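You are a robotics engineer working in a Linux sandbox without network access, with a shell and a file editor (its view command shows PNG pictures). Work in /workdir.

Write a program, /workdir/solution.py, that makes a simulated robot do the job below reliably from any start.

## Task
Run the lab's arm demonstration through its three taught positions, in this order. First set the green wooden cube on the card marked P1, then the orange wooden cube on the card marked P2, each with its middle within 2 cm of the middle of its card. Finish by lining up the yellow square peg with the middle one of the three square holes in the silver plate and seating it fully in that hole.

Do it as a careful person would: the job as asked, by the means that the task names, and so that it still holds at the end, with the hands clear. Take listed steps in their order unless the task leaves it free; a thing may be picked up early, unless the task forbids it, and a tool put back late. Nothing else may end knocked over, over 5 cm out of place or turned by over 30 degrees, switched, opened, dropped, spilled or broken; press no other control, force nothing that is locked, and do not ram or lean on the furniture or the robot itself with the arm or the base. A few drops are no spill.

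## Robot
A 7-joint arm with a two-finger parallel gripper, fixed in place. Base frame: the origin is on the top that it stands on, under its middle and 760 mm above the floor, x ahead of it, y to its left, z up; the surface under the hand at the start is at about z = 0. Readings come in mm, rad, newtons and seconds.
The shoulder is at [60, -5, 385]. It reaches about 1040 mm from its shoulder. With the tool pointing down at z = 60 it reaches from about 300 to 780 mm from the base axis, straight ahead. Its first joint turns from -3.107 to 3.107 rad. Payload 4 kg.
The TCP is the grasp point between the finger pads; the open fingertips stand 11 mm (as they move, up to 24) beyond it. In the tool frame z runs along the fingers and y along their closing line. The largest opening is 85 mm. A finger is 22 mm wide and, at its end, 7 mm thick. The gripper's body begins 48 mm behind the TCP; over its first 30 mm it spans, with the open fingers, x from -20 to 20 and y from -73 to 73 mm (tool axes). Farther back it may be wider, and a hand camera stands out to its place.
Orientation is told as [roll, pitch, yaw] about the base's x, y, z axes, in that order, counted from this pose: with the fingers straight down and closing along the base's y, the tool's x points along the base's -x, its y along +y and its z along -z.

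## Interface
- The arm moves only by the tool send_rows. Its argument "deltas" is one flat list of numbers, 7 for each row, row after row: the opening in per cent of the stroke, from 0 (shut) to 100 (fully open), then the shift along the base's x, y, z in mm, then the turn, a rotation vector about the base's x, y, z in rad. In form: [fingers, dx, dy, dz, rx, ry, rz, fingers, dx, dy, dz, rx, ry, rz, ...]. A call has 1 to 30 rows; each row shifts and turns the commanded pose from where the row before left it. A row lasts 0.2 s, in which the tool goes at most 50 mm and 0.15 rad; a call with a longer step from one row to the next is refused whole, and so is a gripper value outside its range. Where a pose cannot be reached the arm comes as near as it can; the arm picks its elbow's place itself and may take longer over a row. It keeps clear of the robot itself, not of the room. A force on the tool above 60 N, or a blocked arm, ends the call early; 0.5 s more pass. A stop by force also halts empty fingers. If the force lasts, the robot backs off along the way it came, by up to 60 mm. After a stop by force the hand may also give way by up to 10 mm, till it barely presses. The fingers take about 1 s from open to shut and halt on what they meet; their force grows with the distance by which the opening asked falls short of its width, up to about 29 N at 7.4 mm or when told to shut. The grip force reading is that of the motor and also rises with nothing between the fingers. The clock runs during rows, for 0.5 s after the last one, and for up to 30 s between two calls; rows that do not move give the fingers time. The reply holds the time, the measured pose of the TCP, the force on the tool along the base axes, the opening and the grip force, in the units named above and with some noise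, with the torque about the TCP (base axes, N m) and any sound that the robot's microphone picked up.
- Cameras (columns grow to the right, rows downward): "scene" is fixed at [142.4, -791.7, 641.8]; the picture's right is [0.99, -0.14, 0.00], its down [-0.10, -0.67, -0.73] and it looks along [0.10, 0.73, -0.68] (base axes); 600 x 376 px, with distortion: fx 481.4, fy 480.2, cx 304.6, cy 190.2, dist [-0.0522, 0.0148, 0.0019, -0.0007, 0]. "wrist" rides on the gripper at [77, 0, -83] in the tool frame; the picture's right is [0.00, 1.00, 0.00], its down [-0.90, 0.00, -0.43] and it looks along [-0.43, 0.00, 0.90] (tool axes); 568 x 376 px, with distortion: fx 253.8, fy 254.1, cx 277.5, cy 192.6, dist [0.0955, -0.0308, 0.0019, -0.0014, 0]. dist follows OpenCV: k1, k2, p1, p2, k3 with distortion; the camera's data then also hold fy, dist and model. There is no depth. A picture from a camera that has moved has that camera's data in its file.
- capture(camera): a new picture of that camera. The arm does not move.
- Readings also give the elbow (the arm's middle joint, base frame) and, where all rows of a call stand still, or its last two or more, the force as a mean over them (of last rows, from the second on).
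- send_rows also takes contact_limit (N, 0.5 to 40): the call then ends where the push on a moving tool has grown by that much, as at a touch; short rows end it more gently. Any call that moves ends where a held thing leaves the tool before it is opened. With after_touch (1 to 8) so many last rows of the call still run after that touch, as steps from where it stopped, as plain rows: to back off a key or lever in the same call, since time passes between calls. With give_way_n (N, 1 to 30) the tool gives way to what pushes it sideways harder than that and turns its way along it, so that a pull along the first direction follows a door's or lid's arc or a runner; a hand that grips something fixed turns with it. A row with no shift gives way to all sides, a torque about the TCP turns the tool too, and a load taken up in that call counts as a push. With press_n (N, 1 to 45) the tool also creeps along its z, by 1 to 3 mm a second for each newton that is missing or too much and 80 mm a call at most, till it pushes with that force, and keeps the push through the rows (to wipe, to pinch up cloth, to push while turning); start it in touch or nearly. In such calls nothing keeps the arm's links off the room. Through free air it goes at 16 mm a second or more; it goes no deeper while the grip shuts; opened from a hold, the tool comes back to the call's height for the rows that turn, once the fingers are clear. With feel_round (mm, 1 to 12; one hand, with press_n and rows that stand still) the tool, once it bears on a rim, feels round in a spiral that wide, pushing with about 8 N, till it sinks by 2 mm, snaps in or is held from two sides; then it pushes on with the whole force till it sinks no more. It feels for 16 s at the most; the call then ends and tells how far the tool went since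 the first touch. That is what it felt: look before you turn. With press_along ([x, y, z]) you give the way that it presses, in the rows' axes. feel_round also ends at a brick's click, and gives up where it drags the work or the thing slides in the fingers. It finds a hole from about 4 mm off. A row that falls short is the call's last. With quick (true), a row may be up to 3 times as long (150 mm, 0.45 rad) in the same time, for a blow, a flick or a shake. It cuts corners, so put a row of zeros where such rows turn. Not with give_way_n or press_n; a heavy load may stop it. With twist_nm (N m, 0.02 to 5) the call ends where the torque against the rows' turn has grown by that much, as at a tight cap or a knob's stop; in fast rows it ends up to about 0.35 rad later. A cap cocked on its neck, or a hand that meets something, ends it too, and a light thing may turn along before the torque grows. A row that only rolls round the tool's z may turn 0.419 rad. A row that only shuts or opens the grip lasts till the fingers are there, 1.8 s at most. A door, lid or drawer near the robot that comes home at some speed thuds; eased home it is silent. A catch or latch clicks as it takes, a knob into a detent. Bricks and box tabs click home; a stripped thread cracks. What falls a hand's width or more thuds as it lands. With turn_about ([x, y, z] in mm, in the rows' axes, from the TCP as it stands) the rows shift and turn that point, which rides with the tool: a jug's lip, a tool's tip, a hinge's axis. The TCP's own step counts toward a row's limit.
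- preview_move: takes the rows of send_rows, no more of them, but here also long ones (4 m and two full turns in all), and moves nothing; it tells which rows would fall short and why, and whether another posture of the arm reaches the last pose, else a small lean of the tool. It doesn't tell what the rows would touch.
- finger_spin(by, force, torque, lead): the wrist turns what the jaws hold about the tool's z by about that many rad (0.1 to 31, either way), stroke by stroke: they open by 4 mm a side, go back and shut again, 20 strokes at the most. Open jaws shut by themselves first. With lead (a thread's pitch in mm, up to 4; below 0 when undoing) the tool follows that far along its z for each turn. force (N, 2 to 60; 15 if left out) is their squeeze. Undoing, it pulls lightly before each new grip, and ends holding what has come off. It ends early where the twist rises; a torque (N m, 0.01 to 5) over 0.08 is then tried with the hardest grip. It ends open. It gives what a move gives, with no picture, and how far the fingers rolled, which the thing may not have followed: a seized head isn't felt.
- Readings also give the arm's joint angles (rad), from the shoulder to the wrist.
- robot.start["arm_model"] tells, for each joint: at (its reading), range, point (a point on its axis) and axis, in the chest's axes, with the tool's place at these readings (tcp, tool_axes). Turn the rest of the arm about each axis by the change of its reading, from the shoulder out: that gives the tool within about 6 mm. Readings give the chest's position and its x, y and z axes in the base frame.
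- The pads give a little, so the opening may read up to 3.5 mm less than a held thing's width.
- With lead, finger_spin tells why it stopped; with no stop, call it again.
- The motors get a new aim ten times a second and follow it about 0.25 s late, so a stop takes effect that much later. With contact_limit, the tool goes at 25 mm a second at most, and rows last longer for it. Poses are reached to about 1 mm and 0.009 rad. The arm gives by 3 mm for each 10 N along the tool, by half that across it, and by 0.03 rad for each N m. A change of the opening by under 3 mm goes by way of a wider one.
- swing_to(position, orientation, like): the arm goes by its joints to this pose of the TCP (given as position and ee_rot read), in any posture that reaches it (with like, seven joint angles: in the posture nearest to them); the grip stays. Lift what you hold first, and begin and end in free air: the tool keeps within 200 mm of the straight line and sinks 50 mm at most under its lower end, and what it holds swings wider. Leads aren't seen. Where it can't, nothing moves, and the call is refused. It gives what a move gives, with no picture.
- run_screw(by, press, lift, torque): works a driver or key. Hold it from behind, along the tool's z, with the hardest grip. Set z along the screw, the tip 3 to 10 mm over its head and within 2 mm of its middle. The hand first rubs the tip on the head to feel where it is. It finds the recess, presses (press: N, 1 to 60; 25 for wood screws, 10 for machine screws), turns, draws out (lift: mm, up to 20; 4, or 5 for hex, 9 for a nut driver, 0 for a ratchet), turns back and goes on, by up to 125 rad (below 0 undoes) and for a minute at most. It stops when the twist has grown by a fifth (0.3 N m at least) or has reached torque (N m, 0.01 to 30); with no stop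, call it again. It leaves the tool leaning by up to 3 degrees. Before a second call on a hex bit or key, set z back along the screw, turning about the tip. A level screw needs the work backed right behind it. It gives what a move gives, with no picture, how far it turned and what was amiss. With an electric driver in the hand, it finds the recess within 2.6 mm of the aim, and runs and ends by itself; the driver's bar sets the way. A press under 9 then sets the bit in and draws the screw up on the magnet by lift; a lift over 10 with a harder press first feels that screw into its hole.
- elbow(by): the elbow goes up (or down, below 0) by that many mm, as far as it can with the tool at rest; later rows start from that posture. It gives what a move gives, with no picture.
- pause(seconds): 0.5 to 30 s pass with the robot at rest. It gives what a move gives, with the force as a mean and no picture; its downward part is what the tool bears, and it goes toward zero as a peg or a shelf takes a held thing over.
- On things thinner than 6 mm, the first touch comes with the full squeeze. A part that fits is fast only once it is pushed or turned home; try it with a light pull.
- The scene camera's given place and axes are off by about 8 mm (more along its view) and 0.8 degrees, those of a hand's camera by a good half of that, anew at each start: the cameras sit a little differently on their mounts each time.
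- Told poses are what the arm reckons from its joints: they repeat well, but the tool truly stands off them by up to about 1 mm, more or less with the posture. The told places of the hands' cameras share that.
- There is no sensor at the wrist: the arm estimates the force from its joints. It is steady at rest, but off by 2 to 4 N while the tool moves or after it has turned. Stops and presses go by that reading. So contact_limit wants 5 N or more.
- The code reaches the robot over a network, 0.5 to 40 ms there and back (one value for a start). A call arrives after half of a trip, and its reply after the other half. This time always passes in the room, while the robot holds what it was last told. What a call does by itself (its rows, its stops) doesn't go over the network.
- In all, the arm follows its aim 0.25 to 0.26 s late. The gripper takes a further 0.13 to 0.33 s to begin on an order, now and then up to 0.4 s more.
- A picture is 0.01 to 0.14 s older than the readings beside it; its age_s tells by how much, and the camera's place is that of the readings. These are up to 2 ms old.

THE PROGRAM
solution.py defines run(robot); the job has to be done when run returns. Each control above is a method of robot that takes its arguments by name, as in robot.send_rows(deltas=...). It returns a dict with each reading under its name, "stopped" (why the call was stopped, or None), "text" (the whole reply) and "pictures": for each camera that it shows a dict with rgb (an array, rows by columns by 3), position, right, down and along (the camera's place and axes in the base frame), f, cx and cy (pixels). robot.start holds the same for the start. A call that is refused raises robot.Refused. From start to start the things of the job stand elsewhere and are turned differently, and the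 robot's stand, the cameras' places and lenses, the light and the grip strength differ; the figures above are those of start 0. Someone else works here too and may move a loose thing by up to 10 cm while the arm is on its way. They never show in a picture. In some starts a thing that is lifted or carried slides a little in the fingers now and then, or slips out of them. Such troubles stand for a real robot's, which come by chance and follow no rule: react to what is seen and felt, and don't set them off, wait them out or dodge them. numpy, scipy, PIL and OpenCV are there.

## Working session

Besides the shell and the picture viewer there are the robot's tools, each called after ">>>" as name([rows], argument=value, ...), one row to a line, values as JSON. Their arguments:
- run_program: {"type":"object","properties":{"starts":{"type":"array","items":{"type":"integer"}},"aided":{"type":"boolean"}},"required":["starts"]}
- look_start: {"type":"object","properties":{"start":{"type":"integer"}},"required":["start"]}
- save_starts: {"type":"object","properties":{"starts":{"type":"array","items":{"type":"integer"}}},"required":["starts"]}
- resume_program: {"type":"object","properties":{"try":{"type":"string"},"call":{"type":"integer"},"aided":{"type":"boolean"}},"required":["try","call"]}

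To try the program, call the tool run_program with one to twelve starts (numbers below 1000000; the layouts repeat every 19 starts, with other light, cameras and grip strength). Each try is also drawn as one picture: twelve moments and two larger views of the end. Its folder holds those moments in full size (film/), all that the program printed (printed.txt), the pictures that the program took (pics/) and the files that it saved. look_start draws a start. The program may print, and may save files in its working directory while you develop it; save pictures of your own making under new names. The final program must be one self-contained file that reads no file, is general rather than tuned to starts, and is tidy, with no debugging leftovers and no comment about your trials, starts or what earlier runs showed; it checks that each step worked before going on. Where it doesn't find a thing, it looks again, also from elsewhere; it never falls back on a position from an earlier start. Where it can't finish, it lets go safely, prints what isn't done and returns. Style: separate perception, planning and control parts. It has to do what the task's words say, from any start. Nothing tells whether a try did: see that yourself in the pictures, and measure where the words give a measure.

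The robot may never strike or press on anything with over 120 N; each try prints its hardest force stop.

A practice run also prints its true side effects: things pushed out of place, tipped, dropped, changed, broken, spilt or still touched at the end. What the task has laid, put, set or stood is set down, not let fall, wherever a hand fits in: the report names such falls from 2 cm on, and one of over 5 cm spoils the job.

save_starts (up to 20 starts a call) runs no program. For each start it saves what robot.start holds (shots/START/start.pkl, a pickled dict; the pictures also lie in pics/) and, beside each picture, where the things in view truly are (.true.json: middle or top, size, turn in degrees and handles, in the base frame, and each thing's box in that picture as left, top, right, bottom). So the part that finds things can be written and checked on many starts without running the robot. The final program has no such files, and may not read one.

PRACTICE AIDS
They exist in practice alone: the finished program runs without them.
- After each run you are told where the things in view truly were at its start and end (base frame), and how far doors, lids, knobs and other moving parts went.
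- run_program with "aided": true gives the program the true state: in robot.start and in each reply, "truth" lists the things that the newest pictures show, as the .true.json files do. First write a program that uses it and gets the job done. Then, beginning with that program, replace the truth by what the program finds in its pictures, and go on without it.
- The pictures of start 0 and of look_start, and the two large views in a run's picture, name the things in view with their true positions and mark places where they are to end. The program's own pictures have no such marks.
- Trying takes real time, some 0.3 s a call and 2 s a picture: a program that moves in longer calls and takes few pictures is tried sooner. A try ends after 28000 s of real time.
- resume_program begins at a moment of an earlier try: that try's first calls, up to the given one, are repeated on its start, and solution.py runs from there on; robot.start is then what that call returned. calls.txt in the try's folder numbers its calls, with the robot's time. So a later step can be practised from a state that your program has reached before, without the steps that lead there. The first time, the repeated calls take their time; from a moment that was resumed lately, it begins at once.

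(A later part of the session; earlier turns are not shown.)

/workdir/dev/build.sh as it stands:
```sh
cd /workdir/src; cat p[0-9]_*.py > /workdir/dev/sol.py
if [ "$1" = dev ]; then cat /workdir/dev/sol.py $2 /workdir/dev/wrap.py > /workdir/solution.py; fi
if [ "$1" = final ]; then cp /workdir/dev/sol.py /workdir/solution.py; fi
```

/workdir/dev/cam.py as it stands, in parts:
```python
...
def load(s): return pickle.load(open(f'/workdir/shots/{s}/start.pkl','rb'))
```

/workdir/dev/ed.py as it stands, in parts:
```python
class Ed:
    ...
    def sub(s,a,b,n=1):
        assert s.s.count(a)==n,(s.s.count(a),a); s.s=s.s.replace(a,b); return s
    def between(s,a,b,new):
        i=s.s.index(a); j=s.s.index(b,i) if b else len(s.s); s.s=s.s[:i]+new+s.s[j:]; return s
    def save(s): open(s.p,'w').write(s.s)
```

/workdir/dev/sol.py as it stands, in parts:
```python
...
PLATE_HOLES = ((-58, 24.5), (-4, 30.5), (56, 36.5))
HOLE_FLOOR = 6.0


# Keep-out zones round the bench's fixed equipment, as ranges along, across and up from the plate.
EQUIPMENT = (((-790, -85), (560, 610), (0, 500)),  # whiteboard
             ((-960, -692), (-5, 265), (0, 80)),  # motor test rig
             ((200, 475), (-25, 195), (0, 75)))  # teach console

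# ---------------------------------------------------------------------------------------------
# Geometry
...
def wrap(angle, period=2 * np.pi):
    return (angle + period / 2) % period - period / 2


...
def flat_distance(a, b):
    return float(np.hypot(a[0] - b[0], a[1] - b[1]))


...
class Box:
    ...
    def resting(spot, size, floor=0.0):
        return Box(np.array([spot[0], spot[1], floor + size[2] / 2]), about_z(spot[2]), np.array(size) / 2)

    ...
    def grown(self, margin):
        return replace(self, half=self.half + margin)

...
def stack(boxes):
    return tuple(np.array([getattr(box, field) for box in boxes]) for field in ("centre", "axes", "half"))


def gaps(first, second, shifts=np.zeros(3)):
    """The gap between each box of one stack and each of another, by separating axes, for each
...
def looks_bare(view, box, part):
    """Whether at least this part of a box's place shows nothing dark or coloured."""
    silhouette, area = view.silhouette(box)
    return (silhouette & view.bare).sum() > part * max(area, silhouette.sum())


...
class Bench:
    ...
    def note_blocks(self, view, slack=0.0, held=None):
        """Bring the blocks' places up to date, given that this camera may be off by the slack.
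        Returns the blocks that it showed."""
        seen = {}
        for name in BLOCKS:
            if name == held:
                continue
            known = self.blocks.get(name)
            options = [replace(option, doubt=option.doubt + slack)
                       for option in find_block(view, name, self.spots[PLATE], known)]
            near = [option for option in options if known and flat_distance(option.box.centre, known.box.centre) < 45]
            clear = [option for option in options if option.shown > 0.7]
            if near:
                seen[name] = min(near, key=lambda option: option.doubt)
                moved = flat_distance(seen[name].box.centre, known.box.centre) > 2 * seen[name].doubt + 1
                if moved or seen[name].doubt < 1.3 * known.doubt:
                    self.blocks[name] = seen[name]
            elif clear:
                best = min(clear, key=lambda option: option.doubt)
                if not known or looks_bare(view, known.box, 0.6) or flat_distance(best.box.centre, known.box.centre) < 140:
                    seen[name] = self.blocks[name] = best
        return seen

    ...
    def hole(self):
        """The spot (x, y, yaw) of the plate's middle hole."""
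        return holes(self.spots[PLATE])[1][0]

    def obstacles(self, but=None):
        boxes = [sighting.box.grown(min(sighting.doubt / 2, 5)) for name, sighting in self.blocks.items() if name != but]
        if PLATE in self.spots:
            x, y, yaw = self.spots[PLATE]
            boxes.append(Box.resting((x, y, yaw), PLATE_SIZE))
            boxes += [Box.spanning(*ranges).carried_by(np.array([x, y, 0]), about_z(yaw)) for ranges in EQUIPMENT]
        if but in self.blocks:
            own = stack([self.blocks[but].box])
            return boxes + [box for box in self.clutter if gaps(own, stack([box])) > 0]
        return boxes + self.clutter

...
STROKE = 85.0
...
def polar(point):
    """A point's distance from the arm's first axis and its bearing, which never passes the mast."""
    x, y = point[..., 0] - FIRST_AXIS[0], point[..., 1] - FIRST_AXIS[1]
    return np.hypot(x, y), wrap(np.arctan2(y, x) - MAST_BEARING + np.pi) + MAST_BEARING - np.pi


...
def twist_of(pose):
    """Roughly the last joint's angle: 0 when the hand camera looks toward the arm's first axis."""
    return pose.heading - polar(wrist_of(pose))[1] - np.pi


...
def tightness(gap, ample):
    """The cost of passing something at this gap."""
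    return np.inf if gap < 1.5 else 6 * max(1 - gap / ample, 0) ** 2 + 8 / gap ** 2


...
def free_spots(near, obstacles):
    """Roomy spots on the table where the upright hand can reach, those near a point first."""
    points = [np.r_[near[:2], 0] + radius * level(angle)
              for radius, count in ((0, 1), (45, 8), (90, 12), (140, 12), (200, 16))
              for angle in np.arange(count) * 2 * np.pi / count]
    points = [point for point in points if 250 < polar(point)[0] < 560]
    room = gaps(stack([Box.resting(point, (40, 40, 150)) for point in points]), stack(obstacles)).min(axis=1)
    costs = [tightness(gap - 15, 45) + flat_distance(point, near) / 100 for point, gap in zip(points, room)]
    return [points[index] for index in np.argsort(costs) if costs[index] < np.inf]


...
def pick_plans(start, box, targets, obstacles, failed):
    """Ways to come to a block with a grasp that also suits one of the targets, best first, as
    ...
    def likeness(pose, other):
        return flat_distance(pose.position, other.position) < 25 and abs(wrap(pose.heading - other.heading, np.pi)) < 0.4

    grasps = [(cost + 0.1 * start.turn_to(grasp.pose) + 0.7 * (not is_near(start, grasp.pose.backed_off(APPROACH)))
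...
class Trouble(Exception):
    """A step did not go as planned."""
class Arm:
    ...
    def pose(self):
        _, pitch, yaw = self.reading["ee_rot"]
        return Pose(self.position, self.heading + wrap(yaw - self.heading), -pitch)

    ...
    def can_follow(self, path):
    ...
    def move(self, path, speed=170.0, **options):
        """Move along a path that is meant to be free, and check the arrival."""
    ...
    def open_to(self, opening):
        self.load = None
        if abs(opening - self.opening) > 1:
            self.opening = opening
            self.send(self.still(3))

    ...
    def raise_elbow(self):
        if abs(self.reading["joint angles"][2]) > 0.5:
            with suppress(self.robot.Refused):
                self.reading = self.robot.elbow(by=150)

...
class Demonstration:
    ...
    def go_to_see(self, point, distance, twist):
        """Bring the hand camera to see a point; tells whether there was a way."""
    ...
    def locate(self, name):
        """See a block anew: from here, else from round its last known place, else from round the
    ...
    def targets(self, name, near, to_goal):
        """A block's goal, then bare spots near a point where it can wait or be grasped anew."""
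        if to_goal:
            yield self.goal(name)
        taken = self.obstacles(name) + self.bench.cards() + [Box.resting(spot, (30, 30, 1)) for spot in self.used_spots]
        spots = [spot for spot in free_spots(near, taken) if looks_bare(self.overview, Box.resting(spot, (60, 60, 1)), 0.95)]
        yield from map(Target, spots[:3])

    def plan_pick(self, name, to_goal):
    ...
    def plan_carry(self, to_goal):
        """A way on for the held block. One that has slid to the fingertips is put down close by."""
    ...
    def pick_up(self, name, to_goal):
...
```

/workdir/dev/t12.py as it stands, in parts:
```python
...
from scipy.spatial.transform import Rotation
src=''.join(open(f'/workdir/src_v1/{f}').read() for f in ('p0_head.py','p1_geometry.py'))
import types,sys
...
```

```bash
cd /workdir; cat src/p4_control.py src/p5_task.py
```

```text
# ---------------------------------------------------------------------------------------------
# Control
# ---------------------------------------------------------------------------------------------

ROW_TIME = 0.2
ROWS_PER_CALL = 30


class Trouble(Exception):
    """A step did not go as planned."""


class Arm:
    """The robot's controls, in terms of poses and paths."""

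    def __init__(self, robot):
        self.robot = robot
        self.reading = robot.start
        self.opening = min(robot.start["grip_width"], STROKE)
        self.load = None  # the width of the block in the fingers
        self.heading = 0.0
        self.heading = self.pose.heading
        self.heading -= 2 * np.pi * round((twist_of(self.pose) - self.reading["joint angles"][6]) / (2 * np.pi))

    @property
    def position(self):
        return np.array(self.reading["position"], float)

    @property
    def axes(self):
        return Rotation.from_euler("xyz", self.reading["ee_rot"]).as_matrix() @ TOOL_DOWN

    @property
    def pose(self):
        _, pitch, yaw = self.reading["ee_rot"]
        return Pose(self.position, self.heading + wrap(yaw - self.heading), -pitch)

    def rows(self, poses):
        """The rows that lead from the tool's present pose through the poses."""
        rows, position, axes = [], self.position, self.axes
        for pose in poses:
            turn = Rotation.from_matrix(pose.axes @ axes.T).as_rotvec()
            rows.append([100 * self.opening / STROKE, *(pose.position - position), *turn])
            position, axes = pose.position, pose.axes
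        return rows

    def send(self, rows, **options):
        try:
            self.reading = self.robot.send_rows(deltas=[float(value) for row in rows for value in row], **options)
        except self.robot.Refused as refusal:
            raise Trouble(f"a move was refused: {refusal}") from refusal
        return self.reading["stopped"]

    def still(self, count):
        return [[100 * self.opening / STROKE, 0, 0, 0, 0, 0, 0]] * count

    def can_follow(self, path):
        poses = [pose for before, pose in zip([self.pose] + path, path)
                 if np.linalg.norm(pose.position - before.position) + 100 * before.turn_to(pose) > 1]
        thinned = poses[::-1][::len(poses) // ROWS_PER_CALL + 1][::-1]
        deltas = [float(value) for row in self.rows(thinned) for value in row]
        try:
            return not poses or "every row is in reach" in self.robot.preview_move(deltas=deltas)["text"]
        except self.robot.Refused:
            return False

    def follow(self, path, speed=170.0, **options):
        """Move along a path, easing in and out. Returns why the robot stopped early, or None."""
        poses = timed([self.pose] + list(path), speed)
        while poses:
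            batch, poses = poses[:ROWS_PER_CALL - 1], poses[ROWS_PER_CALL - 1:]
            stopped = self.send(self.rows(batch) + self.still(not poses), **options)
            self.heading = min(batch, key=lambda pose: np.linalg.norm(pose.position - self.position)
                               + 100 * abs(wrap(pose.heading - self.reading["ee_rot"][2]))).heading
            if self.load and not self.holds():
                raise Trouble("the block has left the fingers")
            if stopped:
                return stopped
        return None

    def move(self, path, speed=170.0, **options):
        """Move along a path that is meant to be free, and check the arrival."""
        for way in (path, path[-1:]):
            stopped = self.follow(way, speed, **options)
            if stopped:
                raise Trouble(f"the arm was stopped: {stopped}")
            miss = np.linalg.norm(self.position - path[-1].position) + 100 * self.pose.turn_to(path[-1])
            if miss < 6:
                return
            if miss > 25:
                break
        raise Trouble("the arm fell short of its pose")

    def open_to(self, opening):
        self.load = None
        if abs(opening - self.opening) > 1:
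            self.opening = opening
            self.send(self.still(3))

    def grip(self, width):
        self.opening, self.load = 0.0, width
        self.send(self.still(3))
        if not self.holds():
            raise Trouble(f"the fingers shut to {self.reading['grip_width']} mm, not on the block")

    def holds(self):
        return self.load is not None and self.load - 5 < self.reading["grip_width"] < self.load + 2

    def press_down(self, force, rows, **options):
        self.send(self.still(rows), press_n=force, press_along=[0, 0, -1], **options)

    def raise_elbow(self):
        if abs(self.reading["joint angles"][2]) > 0.5:
            with suppress(self.robot.Refused):
                self.reading = self.robot.elbow(by=150)

    def capture(self, camera):
        return self.robot.capture(camera=camera)["pictures"][camera]


def timed(path, speed):
    """The poses at each row's end along a path, slowing down at its ends and at its corners."""
    poses = sweep(path, 2.0)
    steps = np.array([np.r_[b.position - a.position, 260 * (b.heading - a.heading), 260 * (b.pitch - a.pitch)]
                      for a, b in zip(poses, poses[1:])]).reshape(-1, 5)
    lengths = np.maximum(np.linalg.norm(steps, axis=1), 1e-9)
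    distance = np.r_[0, np.cumsum(lengths)]
    ways = steps / lengths[:, None]
    corners = np.r_[0, distance[1:-1][(ways[1:] * ways[:-1]).sum(axis=1) < 0.7], distance[-1]]
    to_corner = np.abs((distance[1:] - lengths / 2)[:, None] - corners).min(axis=1)
    times = np.r_[0, np.cumsum(lengths / np.minimum(speed, np.sqrt(2 * 220 * to_corner + 10 ** 2)))]
    count = max(int(np.ceil(times[-1] / ROW_TIME)), 1)
    marks = np.interp(np.arange(1, count + 1) / count * times[-1], times, np.arange(len(poses)))
    return [poses[int(mark)].toward(poses[min(int(mark) + 1, len(poses) - 1)], mark % 1) for mark in marks]



# ---------------------------------------------------------------------------------------------
# Task
# ---------------------------------------------------------------------------------------------

STEPS = {GREEN: "P1", ORANGE: "P2", YELLOW: PLATE}
TROUBLES_ALLOWED = 30
SCENE_SLACK = 5.0  # how far off the calibrated scene camera may still be


class Demonstration:
    def __init__(self, robot):
        self.arm = Arm(robot)
        self.bench = Bench()
        self.overview = None  # the scene camera's view of the bench, once both are surveyed
        self.held = None  # the name of the block in the fingers
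        self.hold = None  # its box in the tool frame
        self.setbacks = 0  # troubles since it was gripped
        self.placed = set()
        self.last_seen = {}  # where each block was before it was last lost from sight
        self.failed_grasps = []
        self.used_spots = []  # where blocks have been set down before

    def obstacles(self, but=None):
        return STAND + self.bench.obstacles(but)

    # Looking

    def look(self, camera="wrist"):
        """Take a picture and note the blocks in it. Returns the view and the blocks that it shows."""
        view = self.bench.view(camera, self.arm.capture(camera))
        return view, self.bench.note_blocks(view, SCENE_SLACK if camera == "scene" else 0.0, self.held)

    def go_to_see(self, point, distance, twist):
        """Bring the hand camera to see a point; tells whether there was a way."""
        for pose in viewpoints(np.r_[point[:2], 0], distance, twist, self.obstacles()):
            path = travel_route(self.arm.pose, pose, self.obstacles())
            if path and self.arm.can_follow(path):
                self.arm.open_to(STROKE)
                self.arm.move(path)
                return True
        return False

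    def tour(self):
        """Take the hand camera round the table, yielding the point that it faces at each stop."""
        here = polar(self.arm.position)[1]
        stops = [(bearing, 330, twist) for bearing, twist in ((-45, 1.3), (-45, -1.3), (-90, 0.0))]
        stops += [(bearing, 230, 0.0) for bearing in (30, -10, -140, -180)]
        for bearing, radius, twist in sorted(stops, key=lambda stop: abs(np.radians(stop[0]) - here)):
            point = FIRST_AXIS + radius * level(np.radians(bearing))
            if self.go_to_see(point, 340, twist):
                yield point

    def survey(self):
        """Find the cards and the plate, calibrate both cameras on them, and find the blocks."""
        self.bench = Bench()
        scene = self.arm.capture("scene")
        self.bench.note_fixtures(View(scene), FIRST_AXIS + (80, -180, 0), 520)
        tour = self.tour()
        while self.bench.missing_fixtures():
            point = next(tour, None)
            if point is None:
                raise Trouble("not found: " + ", ".join(self.bench.missing_fixtures()))
            self.bench.note_fixtures(View(self.arm.capture("wrist")), point, 300)
        plate, cards = self.bench.spots[PLATE], (self.bench.spots["P1"] + self.bench.spots["P2"]) / 2
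        middle = (plate + cards) / 2
        pictures = []
        for point, distance, twist in ((middle, 310, -1.5), (plate, 220, -1.5), (cards, 240, 0.0), (middle, 290, 1.4)):
            if self.go_to_see(point, distance, twist):
                pictures.append(self.arm.capture("wrist"))
                self.bench.note_fixtures(View(pictures[-1]), point, 190 if point is middle else 80)
        if not self.bench.calibrate_wrist(pictures):
            raise Trouble("the cards and the plate did not show well enough")
        self.bench.calibrate_scene(scene)
        self.overview = self.bench.view("scene", scene)
        self.bench.note_blocks(self.overview, SCENE_SLACK)
        for picture in pictures:
            self.bench.note_blocks(self.bench.view("wrist", picture))
        self.bench.note_clutter(self.overview, STAND)

    def locate(self, name):
        """See a block anew: from here, else from round its last known place, else from round the
        table. Tells whether the hand camera saw it from here."""
        if name in self.look()[1]:
            return True
        if name in self.bench.blocks:
            self.last_seen[name] = self.bench.blocks.pop(name).box.centre
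        if name in self.look("scene")[1] or (name in self.last_seen and self.look_round(name, self.last_seen[name])):
            return False
        for _ in self.tour():
            if name in self.look()[1] or name in self.look("scene")[1]:
                return False
        raise Trouble(f"the {name} was not found")

    def look_round(self, name, point):
        """Look for a block from several sides of a point, where it may be hidden or leaning."""
        views = []
        for twist in (0.0, 1.6, -1.6):
            if self.go_to_see(point, 240, twist):
                view, seen = self.look()
                if name in seen:
                    return True
                views.append(view)
        sighting = find_leaning(views, name, point)
        if sighting:
            self.bench.blocks[name] = sighting
        return bool(sighting)

    def check_hold(self):
        """See how the held block sits in the fingers, and where the plate is if it is close."""
        view, _ = self.look()
        self.hold = find_held(view, self.held, self.arm.position, self.arm.axes, self.hold) or self.hold
        if self.held == YELLOW and flat_distance(self.arm.position, self.bench.hole()) < 30:
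            self.bench.remeasure(view, PLATE)

    def held_box(self):
        return self.hold.carried_by(self.arm.position, self.arm.axes)

    # Choosing

    def goal(self, name):
        if STEPS[name] == PLATE:
            return Target(self.bench.hole(), HOLE_FLOOR, PLATE_SIZE[2], square=True)
        return Target(self.bench.spots[STEPS[name]], leeway=6.0)

    def targets(self, name, near, to_goal):
        """A block's goal, then bare spots near a point where it can wait or be grasped anew."""
        if to_goal:
            yield self.goal(name)
        taken = self.obstacles(name) + self.bench.cards() + [Box.resting(spot, (30, 30, 1)) for spot in self.used_spots]
        spots = [spot for spot in free_spots(near, taken) if looks_bare(self.overview, Box.resting(spot, (60, 60, 1)), 0.95)]
        yield from map(Target, spots[:3])

    def plan_pick(self, name, to_goal):
        box = self.bench.blocks[name].box
        for _ in range(2):
            targets = self.targets(name, box.centre, to_goal)
            for path, grasp, onward in pick_plans(self.arm.pose, box, targets, self.obstacles(name), self.failed_grasps):
                if self.arm.can_follow(path + [grasp.pose] + onward):
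                    return path, grasp
            self.arm.raise_elbow()
        raise Trouble(f"there is no clear way to move the {name}")

    def plan_carry(self, to_goal):
        """A way on for the held block. One that has slid to the fingertips is put down close by."""
        middle, goal = self.held_box().centre, self.goal(self.held)
        firm = pad_contact(self.hold) > 0.45 or (not goal.square and flat_distance(middle, goal.spot) < 60)
        targets = list(self.targets(self.held, middle, to_goal and firm))
        targets.insert(len(targets) if firm else 0, Target(np.r_[middle[:2], self.arm.pose.heading]))
        for target in targets:
            for path, release in carry_plans(self.arm.pose, self.hold, target, self.obstacles(self.held)):
                if self.arm.can_follow(path + [release.pose]):
                    return path, release, target
        raise Trouble(f"there is no clear way to carry the {self.held}")

    # Handling

    def approach(self, name, to_goal):
        """Come to stand off from a block until a picture from there shows it; returns the grasp."""
        seen = name not in self.bench.blocks and self.locate(name)
        for _ in range(6):
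            path, grasp = self.plan_pick(name, to_goal)
            if seen and len(path) == 1:
                return grasp
            self.arm.open_to(STROKE)
            self.arm.move(path)
            seen = self.locate(name)
        raise Trouble(f"the {name} does not show from close by")

    def pick_up(self, name, to_goal):
        grasp = self.approach(name, to_goal)
        box = self.bench.blocks[name].box
        self.failed_grasps.append(grasp.pose)
        self.arm.open_to(grasp.opening)
        for distances in ((APPROACH, 36), (0,)):
            self.arm.move([grasp.pose.backed_off(distance) for distance in distances], speed=25, contact_limit=10)
            if looks_bare(self.bench.view("wrist", self.arm.capture("wrist")), box.grown(-2), 0.1):
                raise Trouble(f"the {name} is no longer where it was")
        self.arm.grip(grip_width(grasp.hold))
        self.failed_grasps.pop()
        self.placed.discard(name)
        del self.bench.blocks[name]
        self.held, self.hold, self.setbacks = name, as_gripped(box, self.arm.position, self.arm.axes), 0
        self.look("scene")

    def carry(self, to_goal):
        """Bring the held block over a target leg by leg, checking on it after each."""
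        for legs in range(16):
            path, release, target = self.plan_carry(to_goal)
            end, here = path[-1], self.arm.pose
            if legs and np.linalg.norm(end.position - here.position) < 4 and here.turn_to(end) < 0.04:
                return release, target
            self.arm.move(first_leg([here] + path), speed=110)
            self.check_hold()
        raise Trouble(f"the {self.held} does not stay still in the fingers")

    def set_down(self, release, target):
        """Lower the held block until the table is felt, and seen, to bear it."""
        for _ in range(3):
            self.arm.follow([release.pose.at_height(self.arm.position[2] - self.held_box().bottom + target.floor - 4)],
                            speed=10, contact_limit=6)
            self.check_hold()
            if self.held_box().bottom < target.floor + 2.5:
                return
        raise Trouble(f"the {self.held} does not reach the table")

    def seat_pose(self):
        """The pose, close to the present one, in which the held peg is seated."""
        here = self.arm.pose
        pitch = min(standing_pitches(self.hold), key=lambda pitch: abs(pitch - here.pitch), default=np.inf)
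        seat = pitch < np.inf and pose_over(self.goal(YELLOW), self.hold, here.heading, pitch)
        if not seat or flat_distance(seat.position, here.position) > 10 or here.turn_to(seat) > 0.12:
            raise Trouble("the peg has shifted in the fingers")
        return seat

    def insert(self):
        """Line the held peg up with the hole, feel it in and press it home."""
        depth = PLATE_SIZE[2] - HOLE_FLOOR
        self.arm.move([self.seat_pose().shifted((depth + 6) * UP)], speed=20, contact_limit=8)
        self.check_hold()
        seat = self.seat_pose()
        self.arm.move([seat.shifted((depth + 4) * UP)], speed=10, contact_limit=8)
        self.arm.follow([seat.shifted(-3 * UP)], speed=8, contact_limit=7)
        self.arm.press_down(6, 10)
        if self.arm.position[2] > seat.position[2] + depth - 4:
            self.arm.press_down(10, 5, feel_round=4)
        if self.arm.position[2] > seat.position[2] + depth - 4:
            raise Trouble("the peg did not find the hole")
        if self.arm.position[2] > seat.position[2] + 2:
            self.arm.press_down(10, 15, give_way_n=1.5)

    def let_go(self, opening):
        """Open the fingers and draw the hand back; a block that they held is expected to stay."""
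        if self.held:
            self.bench.blocks[self.held] = Sighting(self.held_box(), misfit=0.0, shown=0.0, doubt=50.0)
        self.held = self.hold = None
        self.arm.open_to(opening)
        self.arm.move([self.arm.pose.backed_off(APPROACH)], speed=70)

    def move_block(self, name, to_goal):
        """Move a block to its goal if that is wanted and possible, else to a bare spot, and see it there."""
        if not self.held:
            self.pick_up(name, to_goal)
        release, target = self.carry(to_goal and self.setbacks < 2)
        if target.rim:
            self.insert()
        else:
            self.set_down(release, target)
            self.used_spots.append(target.spot)
        self.let_go(release.opening)
        self.placed.add(name)
        self.locate(name)

    def free_hand(self):
        """Lower whatever is between the fingers until it bears on something, let go and draw back."""
        self.arm.load = None
        width = self.arm.reading["grip_width"]
        if self.arm.opening == 0 and width > 5 and self.arm.position[2] > 32:
            self.arm.follow([self.arm.pose.at_height(30)], speed=15, contact_limit=6)
        if self.held or self.arm.position[2] < 100:
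            self.let_go(self.arm.opening or min(width + 14, STROKE))

    def recover(self):
        """After a trouble: keep a block that is still held, else get the hand clear; then look."""
        if self.held and self.arm.holds():
            self.setbacks += 1
            self.check_hold()
            if self.setbacks < 4:
                return
        self.free_hand()
        if self.overview:
            self.look("scene")
            self.look()

    # The job

    def is_done(self, name):
        sighting = self.bench.blocks.get(name)
        return name in self.placed and bool(sighting and sighting.shown) and self.goal(name).is_met(sighting.box)

    def pending(self):
        return [name for name in STEPS if not self.is_done(name)]

    def in_the_way(self, name):
        """Another block, not yet placed, that stands on this block's goal."""
        room = stack([Box.resting(self.goal(name).spot, (46, 46, 100))])
        return next((other for other in self.pending() if other != name and other in self.bench.blocks
                     and gaps(room, stack([self.bench.blocks[other].box])).min() < 0), None)

    def do_next(self):
        """Make one move toward the first step that is not done."""
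        name = self.pending()[0]
        other = self.held or self.in_the_way(name) or name
        self.move_block(other, to_goal=other == name)
        if not self.is_done(name):
            raise Trouble(f"the {name} is not yet in its place")

    def inspect(self):
        """Stand well clear and see that every block is still in its place."""
        self.go_to_see((self.bench.spots["P1"] + self.bench.hole()) / 2, 320, np.clip(twist_of(self.arm.pose), -1.5, 1.5))
        seen = self.look()[1]
        for name in STEPS:
            if name not in seen:
                self.locate(name)

    def work(self):
        if not self.overview:
            self.survey()
        while self.pending():
            self.do_next()
        self.inspect()
        if self.pending():
            raise Trouble("no longer in place: " + ", ".join(self.pending()))

    def give_up(self):
        """Put down what is held, on a bare spot if possible, and draw the hand back."""
        with suppress(Trouble):
            if self.held and self.arm.holds():
                self.move_block(self.held, to_goal=False)
        with suppress(Trouble):
            self.free_hand()

    def perform(self):
        for _ in range(TROUBLES_ALLOWED):
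            try:
                self.work()
                print("Done: both cubes are on their cards and the peg is seated.")
                return
            except Trouble as trouble:
                print(f"Trouble: {trouble}")
            with suppress(Trouble):
                self.recover()
        self.give_up()
        for name in self.pending():
            print(f"Not done: the {name} is not in its place.")


def run(robot):
    Demonstration(robot).perform()
```

```bash
cd /workdir; cat dev/wrap.py dev/drop.py dev/sum.sh dev/lg.sh dev/ed.py; ls; ls runs 2>/dev/null | tail -20
```

```text
_run = run
def run(robot):
    import builtins, pickle, time, traceback
    log = open("log.txt", "w"); rec = []; state = {"n": 0, "t": 0}; G = globals()
    np.set_printoptions(suppress=True, linewidth=200, precision=1)
    G["print"] = lambda *a: (builtins.print(f"[{state['n']} {state['t']:.0f}s]", *a, file=log), log.flush())
    def short(T):
        T = T["things"] if isinstance(T, dict) else T
        return [(t["name"][-4:].strip() + str(int(min(t["size"]))), [int(c) for c in t["centre"]], int(t["yaw"]), t["tilt"]) for t in T if t["name"] in ("wooden cube", "square peg")]
    class Spy:
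        start = robot.start; Refused = robot.Refused
        def __getattr__(self, name):
            def call(**kw):
                r = getattr(robot, name)(**kw); state["n"] += 1; state["t"] = r.get("t", state["t"])
                rec.append((name, kw, r))
                if name == "preview_move" and "every row" not in r["text"]: print("   preview:", r["text"][:170].replace("\n", " "))
                if name in ("send_rows", "elbow", "swing_to"):
                    extra = [l[:90] for l in r["text"].split("\n") if l.split(":")[0] not in ("t", "position", "ee_rot", "ft_force", "mean force", "torque", "grip_width", "gripper_force", "joint angles", "elbow", "chest position", "chest axes", "joints allow a turn about the tool's z of")]
                    print("      !" if extra else "      .", len(kw.get("deltas", [])) // 7, r["position"], r["ee_rot"], r["grip_width"], r["ft_force"], *(extra or [r["joint angles"]]))
                if name == "capture" and "truth" in r:
                    now = {(a, tuple(b), c, d) for a, b, c, d in short(r["truth"])}
                    if now - state.get("seen", set()): print("   truth", *sorted(now - state.get("seen", set())))
                    state["seen"] = state.get("seen", set()) | now
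                return r
            return call
    fh = G["find_held"]
    def find_held_(view, name, position, axes, hold):
        m = fh(view, name, position, axes, hold)
        if m is None: print("HELD none")
        else:
            d, t = m.centre - hold.centre, np.degrees(Rotation.from_matrix(m.axes @ hold.axes.T).as_rotvec()[1])
            w = m.carried_by(position, axes)
            print("SLID" if np.linalg.norm(d) > 2.5 or abs(t) > 2 else "   held", m.centre, "change", d, round(t, 1), "world", w.centre, "bottom", round(w.bottom, 1))
        return m
    G["find_held"] = find_held_
    nb = Bench.note_blocks
    def note_blocks_(self, view, slack=0.0, held=None):
        before = dict(self.blocks); seen = nb(self, view, slack, held); state["bench"] = self
        for n, s in self.blocks.items():
            if n not in before or np.linalg.norm(before[n].box.centre - s.box.centre) > 4 or (s is not before[n] and not before[n].shown):
                print("   block", n, s.box.centre, round(np.degrees(s.box.yaw)), "doubt", round(s.doubt, 1), "scene" if slack else "")
        return seen
    Bench.note_blocks = note_blocks_
    def trace(name):
        f = getattr(Demonstration, name)
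        def g(self, *a, **k):
            print(">", name, *[x for x in a if isinstance(x, (str, bool))]); return f(self, *a, **k)
        setattr(Demonstration, name, g)
    for name in ("pick_up", "carry", "set_down", "insert", "recover", "inspect", "tour", "give_up"): trace(name)
    t0 = time.process_time()
    try: _run(Spy())
    except Exception: print("EXCEPTION", traceback.format_exc()); builtins.print("EXCEPTION", traceback.format_exc()[-300:])
    print("cpu", round(time.process_time() - t0))
    b = state.get("bench")
    pickle.dump((robot.start, rec), open("rec.pkl", "wb"))
    if b: pickle.dump((b.mounts, b.spots), open("bench.pkl", "wb"))


import zlib
_rng = None
def _dropper():
    carry = Demonstration.carry; state = {"left": 1}
    def carry_(self, to_goal):
        out = carry(self, to_goal)
        if state["left"] and self.held == DROP:
            state["left"] -= 1
            rng = np.random.default_rng(zlib.crc32(self.arm.robot.start["pictures"]["scene"]["rgb"].tobytes()))
            hole = self.bench.hole()
            off = OFFSET(rng); turn = rng.normal(0, 0.15)
            here = self.arm.pose; b = self.held_box()
            shift = np.r_[hole[:2] - b.centre[:2], 44 - b.bottom] + about_z(hole[2]) @ np.r_[off, 0]
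            self.arm.move([here.shifted(shift * UP), replace(here.shifted(shift), heading=here.heading + turn)])
            print("TESTDROP", off, round(turn, 2))
            self.arm.opening = 70; self.arm.send(self.arm.still(4)); self.arm.opening = 0; self.arm.load = None
            self.let_go(70)
            raise Trouble("test drop")
        return out
    Demonstration.carry = carry_
_dropper()
DROP = YELLOW
for _k in [k for k in STEPS if k != DROP]: del STEPS[_k]
def OFFSET(rng):
    k = rng.integers(3)
    return [np.array([rng.uniform(-25, 25), rng.uniform(34, 50)]), rng.uniform(-9, 9, 2), np.array([rng.uniform(-40, 60), rng.uniform(0, 30)])][k]
for d in $(ls -d /workdir/runs/$1_start* | sort -t t -k3 -n); do echo "== $(basename $d)"; grep -E "SLID|HELD|Trouble|EXC|preview|Not done|Done|left the|leaves|thud|> tour|> give" $d/log.txt | grep -v "^\[1 0s\] > tour" | cut -c1-${2:-150} | head -${3:-14}; done
sed -E "s/\('(peg24|peg36)', \([^)]*\), -?[0-9]+, [0-9]+\) ?//g" /workdir/runs/$1/log.txt | grep -v "truth *$" | grep -v "  \. " | awk -v a=${2:-0} -v b=${3:-9999} '{n=substr($1,2)+0; if(n>=a&&n<=b)print}' | cut -c1-${4:-170}
class Ed:
    def __init__(s,p): s.p='/workdir/src/'+p; s.s=open(s.p).read()
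    def sub(s,a,b,n=1):
        assert s.s.count(a)==n,(s.s.count(a),a); s.s=s.s.replace(a,b); return s
    def between(s,a,b,new):
        i=s.s.index(a); j=s.s.index(b,i) if b else len(s.s); s.s=s.s[:i]+new+s.s[j:]; return s
    def save(s): open(s.p,'w').write(s.s)
dev
pics
runs
shots
solution.py
src
src_v1
start0
014_start43
014_start48
014_start49
014_start50
014_start53
015_start59
015_start62
015_start67
015_start68
015_start69
015_start70
015_start73
016_start39
016_start42
016_start45
016_start46
016_start47
016_start55
016_start64
016_start65
```

```bash
cd /workdir; sh dev/build.sh; awk 'length>120{print FILENAME": "FNR": "length}' src/*.py; python -m pyflakes dev/sol.py 2>&1 | head; python - <<'E'
import ast,re
s=open('/workdir/dev/sol.py').read()
t=ast.parse(s)
names=[]
for n in ast.walk(t):
    if isinstance(n,(ast.FunctionDef,ast.ClassDef)): names.append(n.name)
for n in t.body:
    if isinstance(n,ast.Assign):
        for x in ast.walk(n.targets[0]):
            if isinstance(x,ast.Name): names.append(x.id)
    if isinstance(n,(ast.Import,ast.ImportFrom)):
        for a in n.names: names.append(a.asname or a.name)
for n in sorted(set(names)):
    c=len(re.findall(r'\b'+n+r'\b',s))
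    if c<2: print('unused',n)
E
ls runs/016_start45; cat runs/016_start45/printed.txt | head; ls shots/0; python -c "
import json,glob
f=sorted(glob.glob('/workdir/shots/0/**/*.true.json',recursive=True)+glob.glob('/workdir/pics/*.true.json'))[0]
d=json.load(open(f)); T=d['things'] if isinstance(d,dict) else d
for t in T: print({k:v for k,v in t.items() if k!='box'})
"
```

```text
src/p2_perception.py: 562: 123
src/p2_perception.py: 577: 121
src/p3_planning.py: 394: 121
src/p5_task.py: 132: 125
src/p5_task.py: 139: 121
src/p5_task.py: 301: 122
python3.13: No module named pyflakes
unused run
bench.pkl
calls.txt
film
film.png
log.txt
pics
printed.txt
rec.pkl
solution.py
pics
start.pkl
{'name': 'wooden cube', 'centre': [192.0, -57.0, 20.0], 'size': [40.0, 40.0, 40.0], 'yaw': -145.0, 'tilt': 0, 'foot_top_z': [0.0, 40.0]}
{'name': 'first taught point', 'top': [74.0, -265.0, 0.0], 'size': [74.0, 74.0], 'yaw': -45.0}
{'name': 'wooden cube', 'centre': [302.0, -323.0, 20.0], 'size': [40.0, 40.0, 40.0], 'yaw': -85.0, 'tilt': 0, 'foot_top_z': [0.0, 40.0]}
{'name': 'second taught point', 'top': [145.0, -336.0, 0.0], 'size': [74.0, 74.0], 'yaw': -45.0}
{'name': 'square peg', 'centre': [375.0, -355.0, 38.0], 'size': [30.0, 30.0, 75.0], 'yaw': 116.0, 'tilt': 0, 'foot_top_z': [0.0, 75.0]}
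{'name': 'medium square hole', 'top': [280.0, -421.0, 6.0], 'size': [30.0, 30.0], 'yaw': -45.0}
{'name': 'square peg', 'centre': [494.0, -305.0, 38.0], 'size': [36.0, 36.0, 75.0], 'yaw': -40.0, 'tilt': 0, 'foot_top_z': [0.0, 75.0]}
{'name': 'square peg', 'centre': [395.0, -206.0, 38.0], 'size': [24.0, 24.0, 75.0], 'yaw': -54.0, 'tilt': 0, 'foot_top_z': [0.0, 75.0]}
{'name': 'cross screwdriver', 'centre': [678.0, -263.0, 15.0], 'size': [204.0, 34.0, 31.0], 'yaw': -25.0, 'tilt': 0, 'foot_top_z': [0.0, 31.0], 'handles': [[626.0, -239.0, 15.0]]}
{'name': 'power supply case', 'centre': [726.0, -32.0, 105.0], 'size': [129.0, 95.0, 209.0], 'yaw': -45.0, 'tilt': 0, 'foot_top_z': [0.0, 209.0]}
{'name': 'hex key', 'centre': [579.0, -341.0, 3.0], 'size': [95.0, 36.0, 5.0], 'yaw': 35.0, 'tilt': 0, 'foot_top_z': [0.0, 5.0], 'handles': [[579.0, -358.0, 3.0]]}
{'name': 'teaching arm upper jaw', 'centre': [782.0, -145.0, 101.0], 'moves': 'slides', 'axis': [0.47, -0.47, -0.74], 'now': 0.0, 'shut_open': [0.0, 11.0]}
{'name': 'teaching arm wrist', 'centre': [842.0, -205.0, 149.0], 'moves': 'turns', 'axis': [0.71, 0.71, 0.0], 'pivot': [856.0, -219.0, 167.0], 'now': -0.0, 'shut_open': [-5.0, 80.0]}
{'name': 'teaching arm lower jaw', 'centre': [803.0, -166.0, 69.0], 'moves': 'slides', 'axis': [-0.47, 0.47, 0.74], 'now': -0.0, 'shut_open': [0.0, 11.0]}
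{'name': 'console power switch', 'centre': [519.0, -548.0, 61.0], 'handles': [[519.0, -548.0, 67.0]], 'moves': 'turns', 'axis': [0.0, 0.0, -1.0], 'pivot': [519.0, -548.0, 50.0], 'now': 0.0, 'shut_open': [0.0, 90.0]}
```

```bash
cd /workdir; python - <<'E'
import pickle,glob,numpy as np,collections
out=[]
for d in sorted(glob.glob('runs/01[0-6]_start*')+glob.glob('runs/00[7-9]_start*')):
    try: start,rec=pickle.load(open(d+'/rec.pkl','rb'))
    except Exception as e: continue
    first={};moves=[]
    def things(r):
        T=r.get('truth'); 
        if T is None: return []
        return T['things'] if isinstance(T,dict) else T
    for i,r in enumerate([start]+[x[2] for x in rec]):
        for t in things(r):
            if t['name'] in('wooden cube','square peg') and int(min(t['size'])) not in (24,36): continue
            key=(t['name'],t.get('id'),tuple(int(c) for c in t['size']))
            c=np.array(t.get('centre',t.get('top')),float)
            first.setdefault(key,[])
            if not any(np.linalg.norm(c-x)<4 for x in first[key]): first[key].append(c)
    out.append((d,{k[0]+str(k[2][0]):len(v) for k,v in first.items() if len(v)>1}))
for o in out: print(o)
E
```

```text
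Traceback (most recent call last):
  File "<stdin>", line 14, in <module>
KeyError: 'size'
```

```bash
cd /workdir; python - <<'E'
import pickle,glob,numpy as np,collections
out=[]
for d in sorted(glob.glob('runs/0*_start*')):
    try: start,rec=pickle.load(open(d+'/rec.pkl','rb'))
    except Exception as e: continue
    first={}
    def things(r):
        T=r.get('truth'); 
        if T is None: return []
        return T['things'] if isinstance(T,dict) else T
    for i,r in enumerate([start]+[x[2] for x in rec]):
        for t in things(r):
            if 'size' not in t: continue
            if t['name'] in('wooden cube','square peg') and int(min(t['size'])) not in (24,36): continue
            key=(t['name'],int(min(t['size'])))
            c=np.array(t.get('centre',t.get('top')),float)
            first.setdefault(key,[])
            if not any(np.linalg.norm(c-x)<4 for x in first[key]): first[key].append(c)
    out.append((d,{k[0]+str(k[1]):len(v) for k,v in first.items() if len(v)>1}))
print(len(out)); print([o for o in out if o[1]])
E
```

```text
48
[('runs/010_start0', {'marker pen18': 2}), ('runs/010_start9', {'marker pen18': 2}), ('runs/011_start8', {'bolt17': 3, 'marker pen18': 2}), ('runs/012_start3', {'marker pen18': 2}), ('runs/012_start6', {'marker pen18': 2}), ('runs/012_start7', {'marker pen18': 2, 'bolt17': 2}), ('runs/013_start10', {'marker pen18': 2}), ('runs/013_start11', {'marker pen18': 2}), ('runs/013_start12', {'marker pen18': 2}), ('runs/013_start16', {'marker pen18': 2}), ('runs/013_start17', {'marker pen18': 2}), ('runs/013_start28', {'marker pen18': 2}), ('runs/014_start40', {'marker pen18': 2}), ('runs/014_start43', {'marker pen18': 2}), ('runs/014_start48', {'marker pen18': 2}), ('runs/014_start49', {'marker pen18': 2}), ('runs/014_start50',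 {'marker pen18': 2}), ('runs/014_start53', {'marker pen18': 2}), ('runs/015_start59', {'marker pen18': 2}), ('runs/015_start67', {'marker pen18': 2}), ('runs/015_start69', {'marker pen18': 2}), ('runs/015_start70', {'marker pen18': 2}), ('runs/015_start73', {'marker pen18': 2}), ('runs/016_start45', {'marker pen18': 2}), ('runs/016_start46', {'bolt17': 3, 'marker pen18': 2}), ('runs/016_start47', {'marker pen18': 2}), ('runs/016_start64', {'bolt17': 3, 'marker pen18': 2}), ('runs/016_start65', {'bolt17': 3})]
```

```bash
cd /workdir/dev; cp -r ../src ../src_v2; python - <<'E'
from ed import Ed
Ed('p0_head.py').sub('HOLE_FLOOR = 6.0\n\n\n','HOLE_FLOOR = 6.0\n\n').sub('# teach console\n','# teach console\n\n').save()
(Ed('p2_perception.py')
 .sub('''                best = min(clear, key=lambda option: option.doubt)
                if not known or looks_bare(view, known.box, 0.6) or flat_distance(best.box.centre, known.box.centre) < 140:
''','''                best = min(clear, key=lambda option: option.doubt)
                if (not known or looks_bare(view, known.box, 0.6)
                        or flat_distance(best.box.centre, known.box.centre) < 140):
''')
 .sub('''        boxes = [sighting.box.grown(min(sighting.doubt / 2, 5)) for name, sighting in self.blocks.items() if name != but]
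''','''        boxes = [seen.box.grown(min(seen.doubt / 2, 5)) for name, seen in self.blocks.items() if name != but]
''').save())
(Ed('p3_planning.py')
 .sub('''        return flat_distance(pose.position, other.position) < 25 and abs(wrap(pose.heading - other.heading, np.pi)) < 0.4
''','''        turn = wrap(pose.heading - other.heading, np.pi)
        return flat_distance(pose.position, other.position) < 25 and abs(turn) < 0.4
''')
 .sub('''    points = [point for point in points if 250 < polar(point)[0] < 560]
    room = gaps(stack([Box.resting(point, (40, 40, 150)) for point in points]), stack(obstacles)).min(axis=1)
    costs = [tightness(gap - 15, 45) + flat_distance(point, near) / 100 for point, gap in zip(points, room)]
    return [points[index] for index in np.argsort(costs) if costs[index] < np.inf]
''','''    room = gaps(stack([Box.resting(point, (40, 40, 150)) for point in points]), stack(obstacles)).min(axis=1)
    costs = [tightness(gap - 15, 45) + flat_distance(point, near) / 100 for point, gap in zip(points, room)]
    return [points[k] for k in np.argsort(costs) if costs[k] < np.inf and 250 < polar(points[k])[0] < 560]
''').save())
(Ed('p5_task.py')
 .sub('''        spots = [spot for spot in free_spots(near, taken) if looks_bare(self.overview, Box.resting(spot, (60, 60, 1)), 0.95)]
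''','''        spots = [spot for spot in free_spots(near, taken)
                 if looks_bare(self.overview, Box.resting(spot, (60, 60, 1)), 0.95)]
''')
 .between('    def plan_pick(','    def plan_carry(','''    def plan_pick(self, name, to_goal):
        """A way to a block and a grasp, or None."""
        box, obstacles = self.bench.blocks[name].box, self.obstacles(name)
        targets = self.targets(name, box.centre, to_goal)
        for path, grasp, onward in pick_plans(self.arm.pose, box, targets, obstacles, self.failed_grasps):
            if self.arm.can_follow(path + [grasp.pose] + onward):
                return path, grasp
        return None

''')
 .between('        for _ in range(6):\n            path, grasp = self.plan_pick','    def pick_up(','''        twists = iter((0.0, 1.6, -1.6))
        for _ in range(8):
            plan = self.plan_pick(name, to_goal)
            if plan is None:
                # Another posture, or a closer look at the block and its neighbours, may open a way.
                twist = next(twists, None)
                if twist is None:
                    raise Trouble(f"there is no clear way to move the {name}")
                self.arm.raise_elbow()
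                self.go_to_see(self.bench.blocks[name].box.centre, 240, twist)
            elif seen and len(plan.path) == 1:
                return plan.grasp
            else:
                self.arm.open_to(STROKE)
                self.arm.move(plan.path)
            seen = self.locate(name)
        raise Trouble(f"the {name} does not show from close by")

''')
 .sub('''        self.go_to_see((self.bench.spots["P1"] + self.bench.hole()) / 2, 320, np.clip(twist_of(self.arm.pose), -1.5, 1.5))
''','''        middle = (self.bench.spots["P1"] + self.bench.hole()) / 2
        self.go_to_see(middle, 320, np.clip(twist_of(self.arm.pose), -1.5, 1.5))
''').save())
E
grep -n "pick_plans" *.py | grep -v "^sol.py"; grep -lE "left the fingers" ../runs/*/log.txt; grep -c SLID ../runs/01[0-6]*/log.txt | grep -v ":0"
```

```text
t13.py:12:        plan=next(pick_plans(start,B.blocks[name].box,[target],obs,[]),None)
t15.py:21:        plan=next(pick_plans(start,box,targets,obs,[]),None)
t17.py:8:        path,g,on=next(pick_plans(Pose(np.array([200,-350,200.]),3.4),box,[Target(p) for p in free_spots(box.centre,obs+B.cards())[:3]],obs,[]))
t18.py:12:        path,g,on=next(pick_plans(start,B.blocks[name].box,[target],obs,[]))
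t5.py:22:        plan=next(pick_plans(start,B.blocks[name].box,[target],obs,[]),None)
../runs/012_start4/log.txt
../runs/013_start16/log.txt
../runs/014_start43/log.txt
../runs/014_start48/log.txt
../runs/015_start68/log.txt
../runs/011_start13/log.txt:2
../runs/012_start0/log.txt:2
../runs/012_start4/log.txt:1
../runs/012_start6/log.txt:2
../runs/013_start12/log.txt:1
../runs/013_start16/log.txt:1
../runs/014_start40/log.txt:2
../runs/014_start43/log.txt:2
../runs/014_start50/log.txt:6
../runs/015_start67/log.txt:2
../runs/015_start68/log.txt:1
../runs/015_start69/log.txt:2
../runs/016_start39/log.txt:1
../runs/016_start45/log.txt:1
../runs/016_start46/log.txt:2
../runs/016_start64/log.txt:5
../runs/016_start65/log.txt:2
```

```bash
cd /workdir/dev; python - <<'E'
from ed import Ed
(Ed('p5_task.py')
 .between('        twists = iter((0.0, 1.6, -1.6))','    def pick_up(','''        twists = [0.0, 1.6, -1.6]
        for _ in range(8):
            path, grasp = self.plan_pick(name, to_goal)
            if path and seen and len(path) == 1:
                return grasp
            if path:
                self.arm.open_to(STROKE)
                self.arm.move(path)
            elif twists:
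                # Another posture, or a closer look at the block and its neighbours, may open a way.
                self.arm.raise_elbow()
                self.go_to_see(self.bench.blocks[name].box.centre, 240, twists.pop(0))
            else:
                raise Trouble(f"there is no clear way to move the {name}")
            seen = self.locate(name)
        raise Trouble(f"the {name} does not show from close by")

''')
 .sub('"""A way to a block and a grasp, or None."""','"""A path to a block and a grasp that the arm can follow, or (None, None)."""')
 .sub('''                return path, grasp
        return None
''','''                return path, grasp
        return None, None
''').save())
s=open('/workdir/src/p4_control.py').read().rstrip('\n')+'\n\n'; open('/workdir/src/p4_control.py','w').write(s)
for f in ('p1_geometry.py','p2_perception.py','p3_planning.py'):
    s=open('/workdir/src/'+f).read().rstrip('\n')+'\n\n'; open('/workdir/src/'+f,'w').write(s)
E
sh build.sh dev; awk 'length>120{print FILENAME": "FNR": "length}' ../src/*.py; grep -n -B4 -A1 "^# ------" sol.py | grep -A0 -B0 "" | head -60; python -c "import sol"; grep -c "" sol.py
```

```text
50-             ((-960, -692), (-5, 265), (0, 80)),  # motor test rig
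51-             ((200, 475), (-25, 195), (0, 75)))  # teach console
52-
53-
54:# ---------------------------------------------------------------------------------------------
55-# Geometry
56:# ---------------------------------------------------------------------------------------------
57-
--
183-    apart = normals @ ((centre_a - centre_b)[..., None] + np.reshape(shifts, (-1, 3)).T)
184-    return (np.abs(apart) - reach).max(axis=2).reshape(a.shape[:2] + np.shape(shifts)[:-1])
185-
186-
187:# ---------------------------------------------------------------------------------------------
188-# Perception
189:# ---------------------------------------------------------------------------------------------
190-
--
770-            return boxes + [box for box in self.clutter if gaps(own, stack([box])) > 0]
771-        return boxes + self.clutter
772-
773-
774:# ---------------------------------------------------------------------------------------------
775-# Planning
776:# ---------------------------------------------------------------------------------------------
777-
--
1180-                for onward, release in itertools.islice(carry_plans(grasp.pose, grasp.hold, target, obstacles), 2):
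1181-                    yield path, grasp, onward + [release.pose]
1182-
1183-
1184:# ---------------------------------------------------------------------------------------------
1185-# Control
1186:# ---------------------------------------------------------------------------------------------
1187-
--
1317-    return [poses[int(mark)].toward(poses[min(int(mark) + 1, len(poses) - 1)], mark % 1) for mark in marks]
1318-
1319-
1320-
1321:# ---------------------------------------------------------------------------------------------
1322-# Task
1323:# ---------------------------------------------------------------------------------------------
1324-
1667
```

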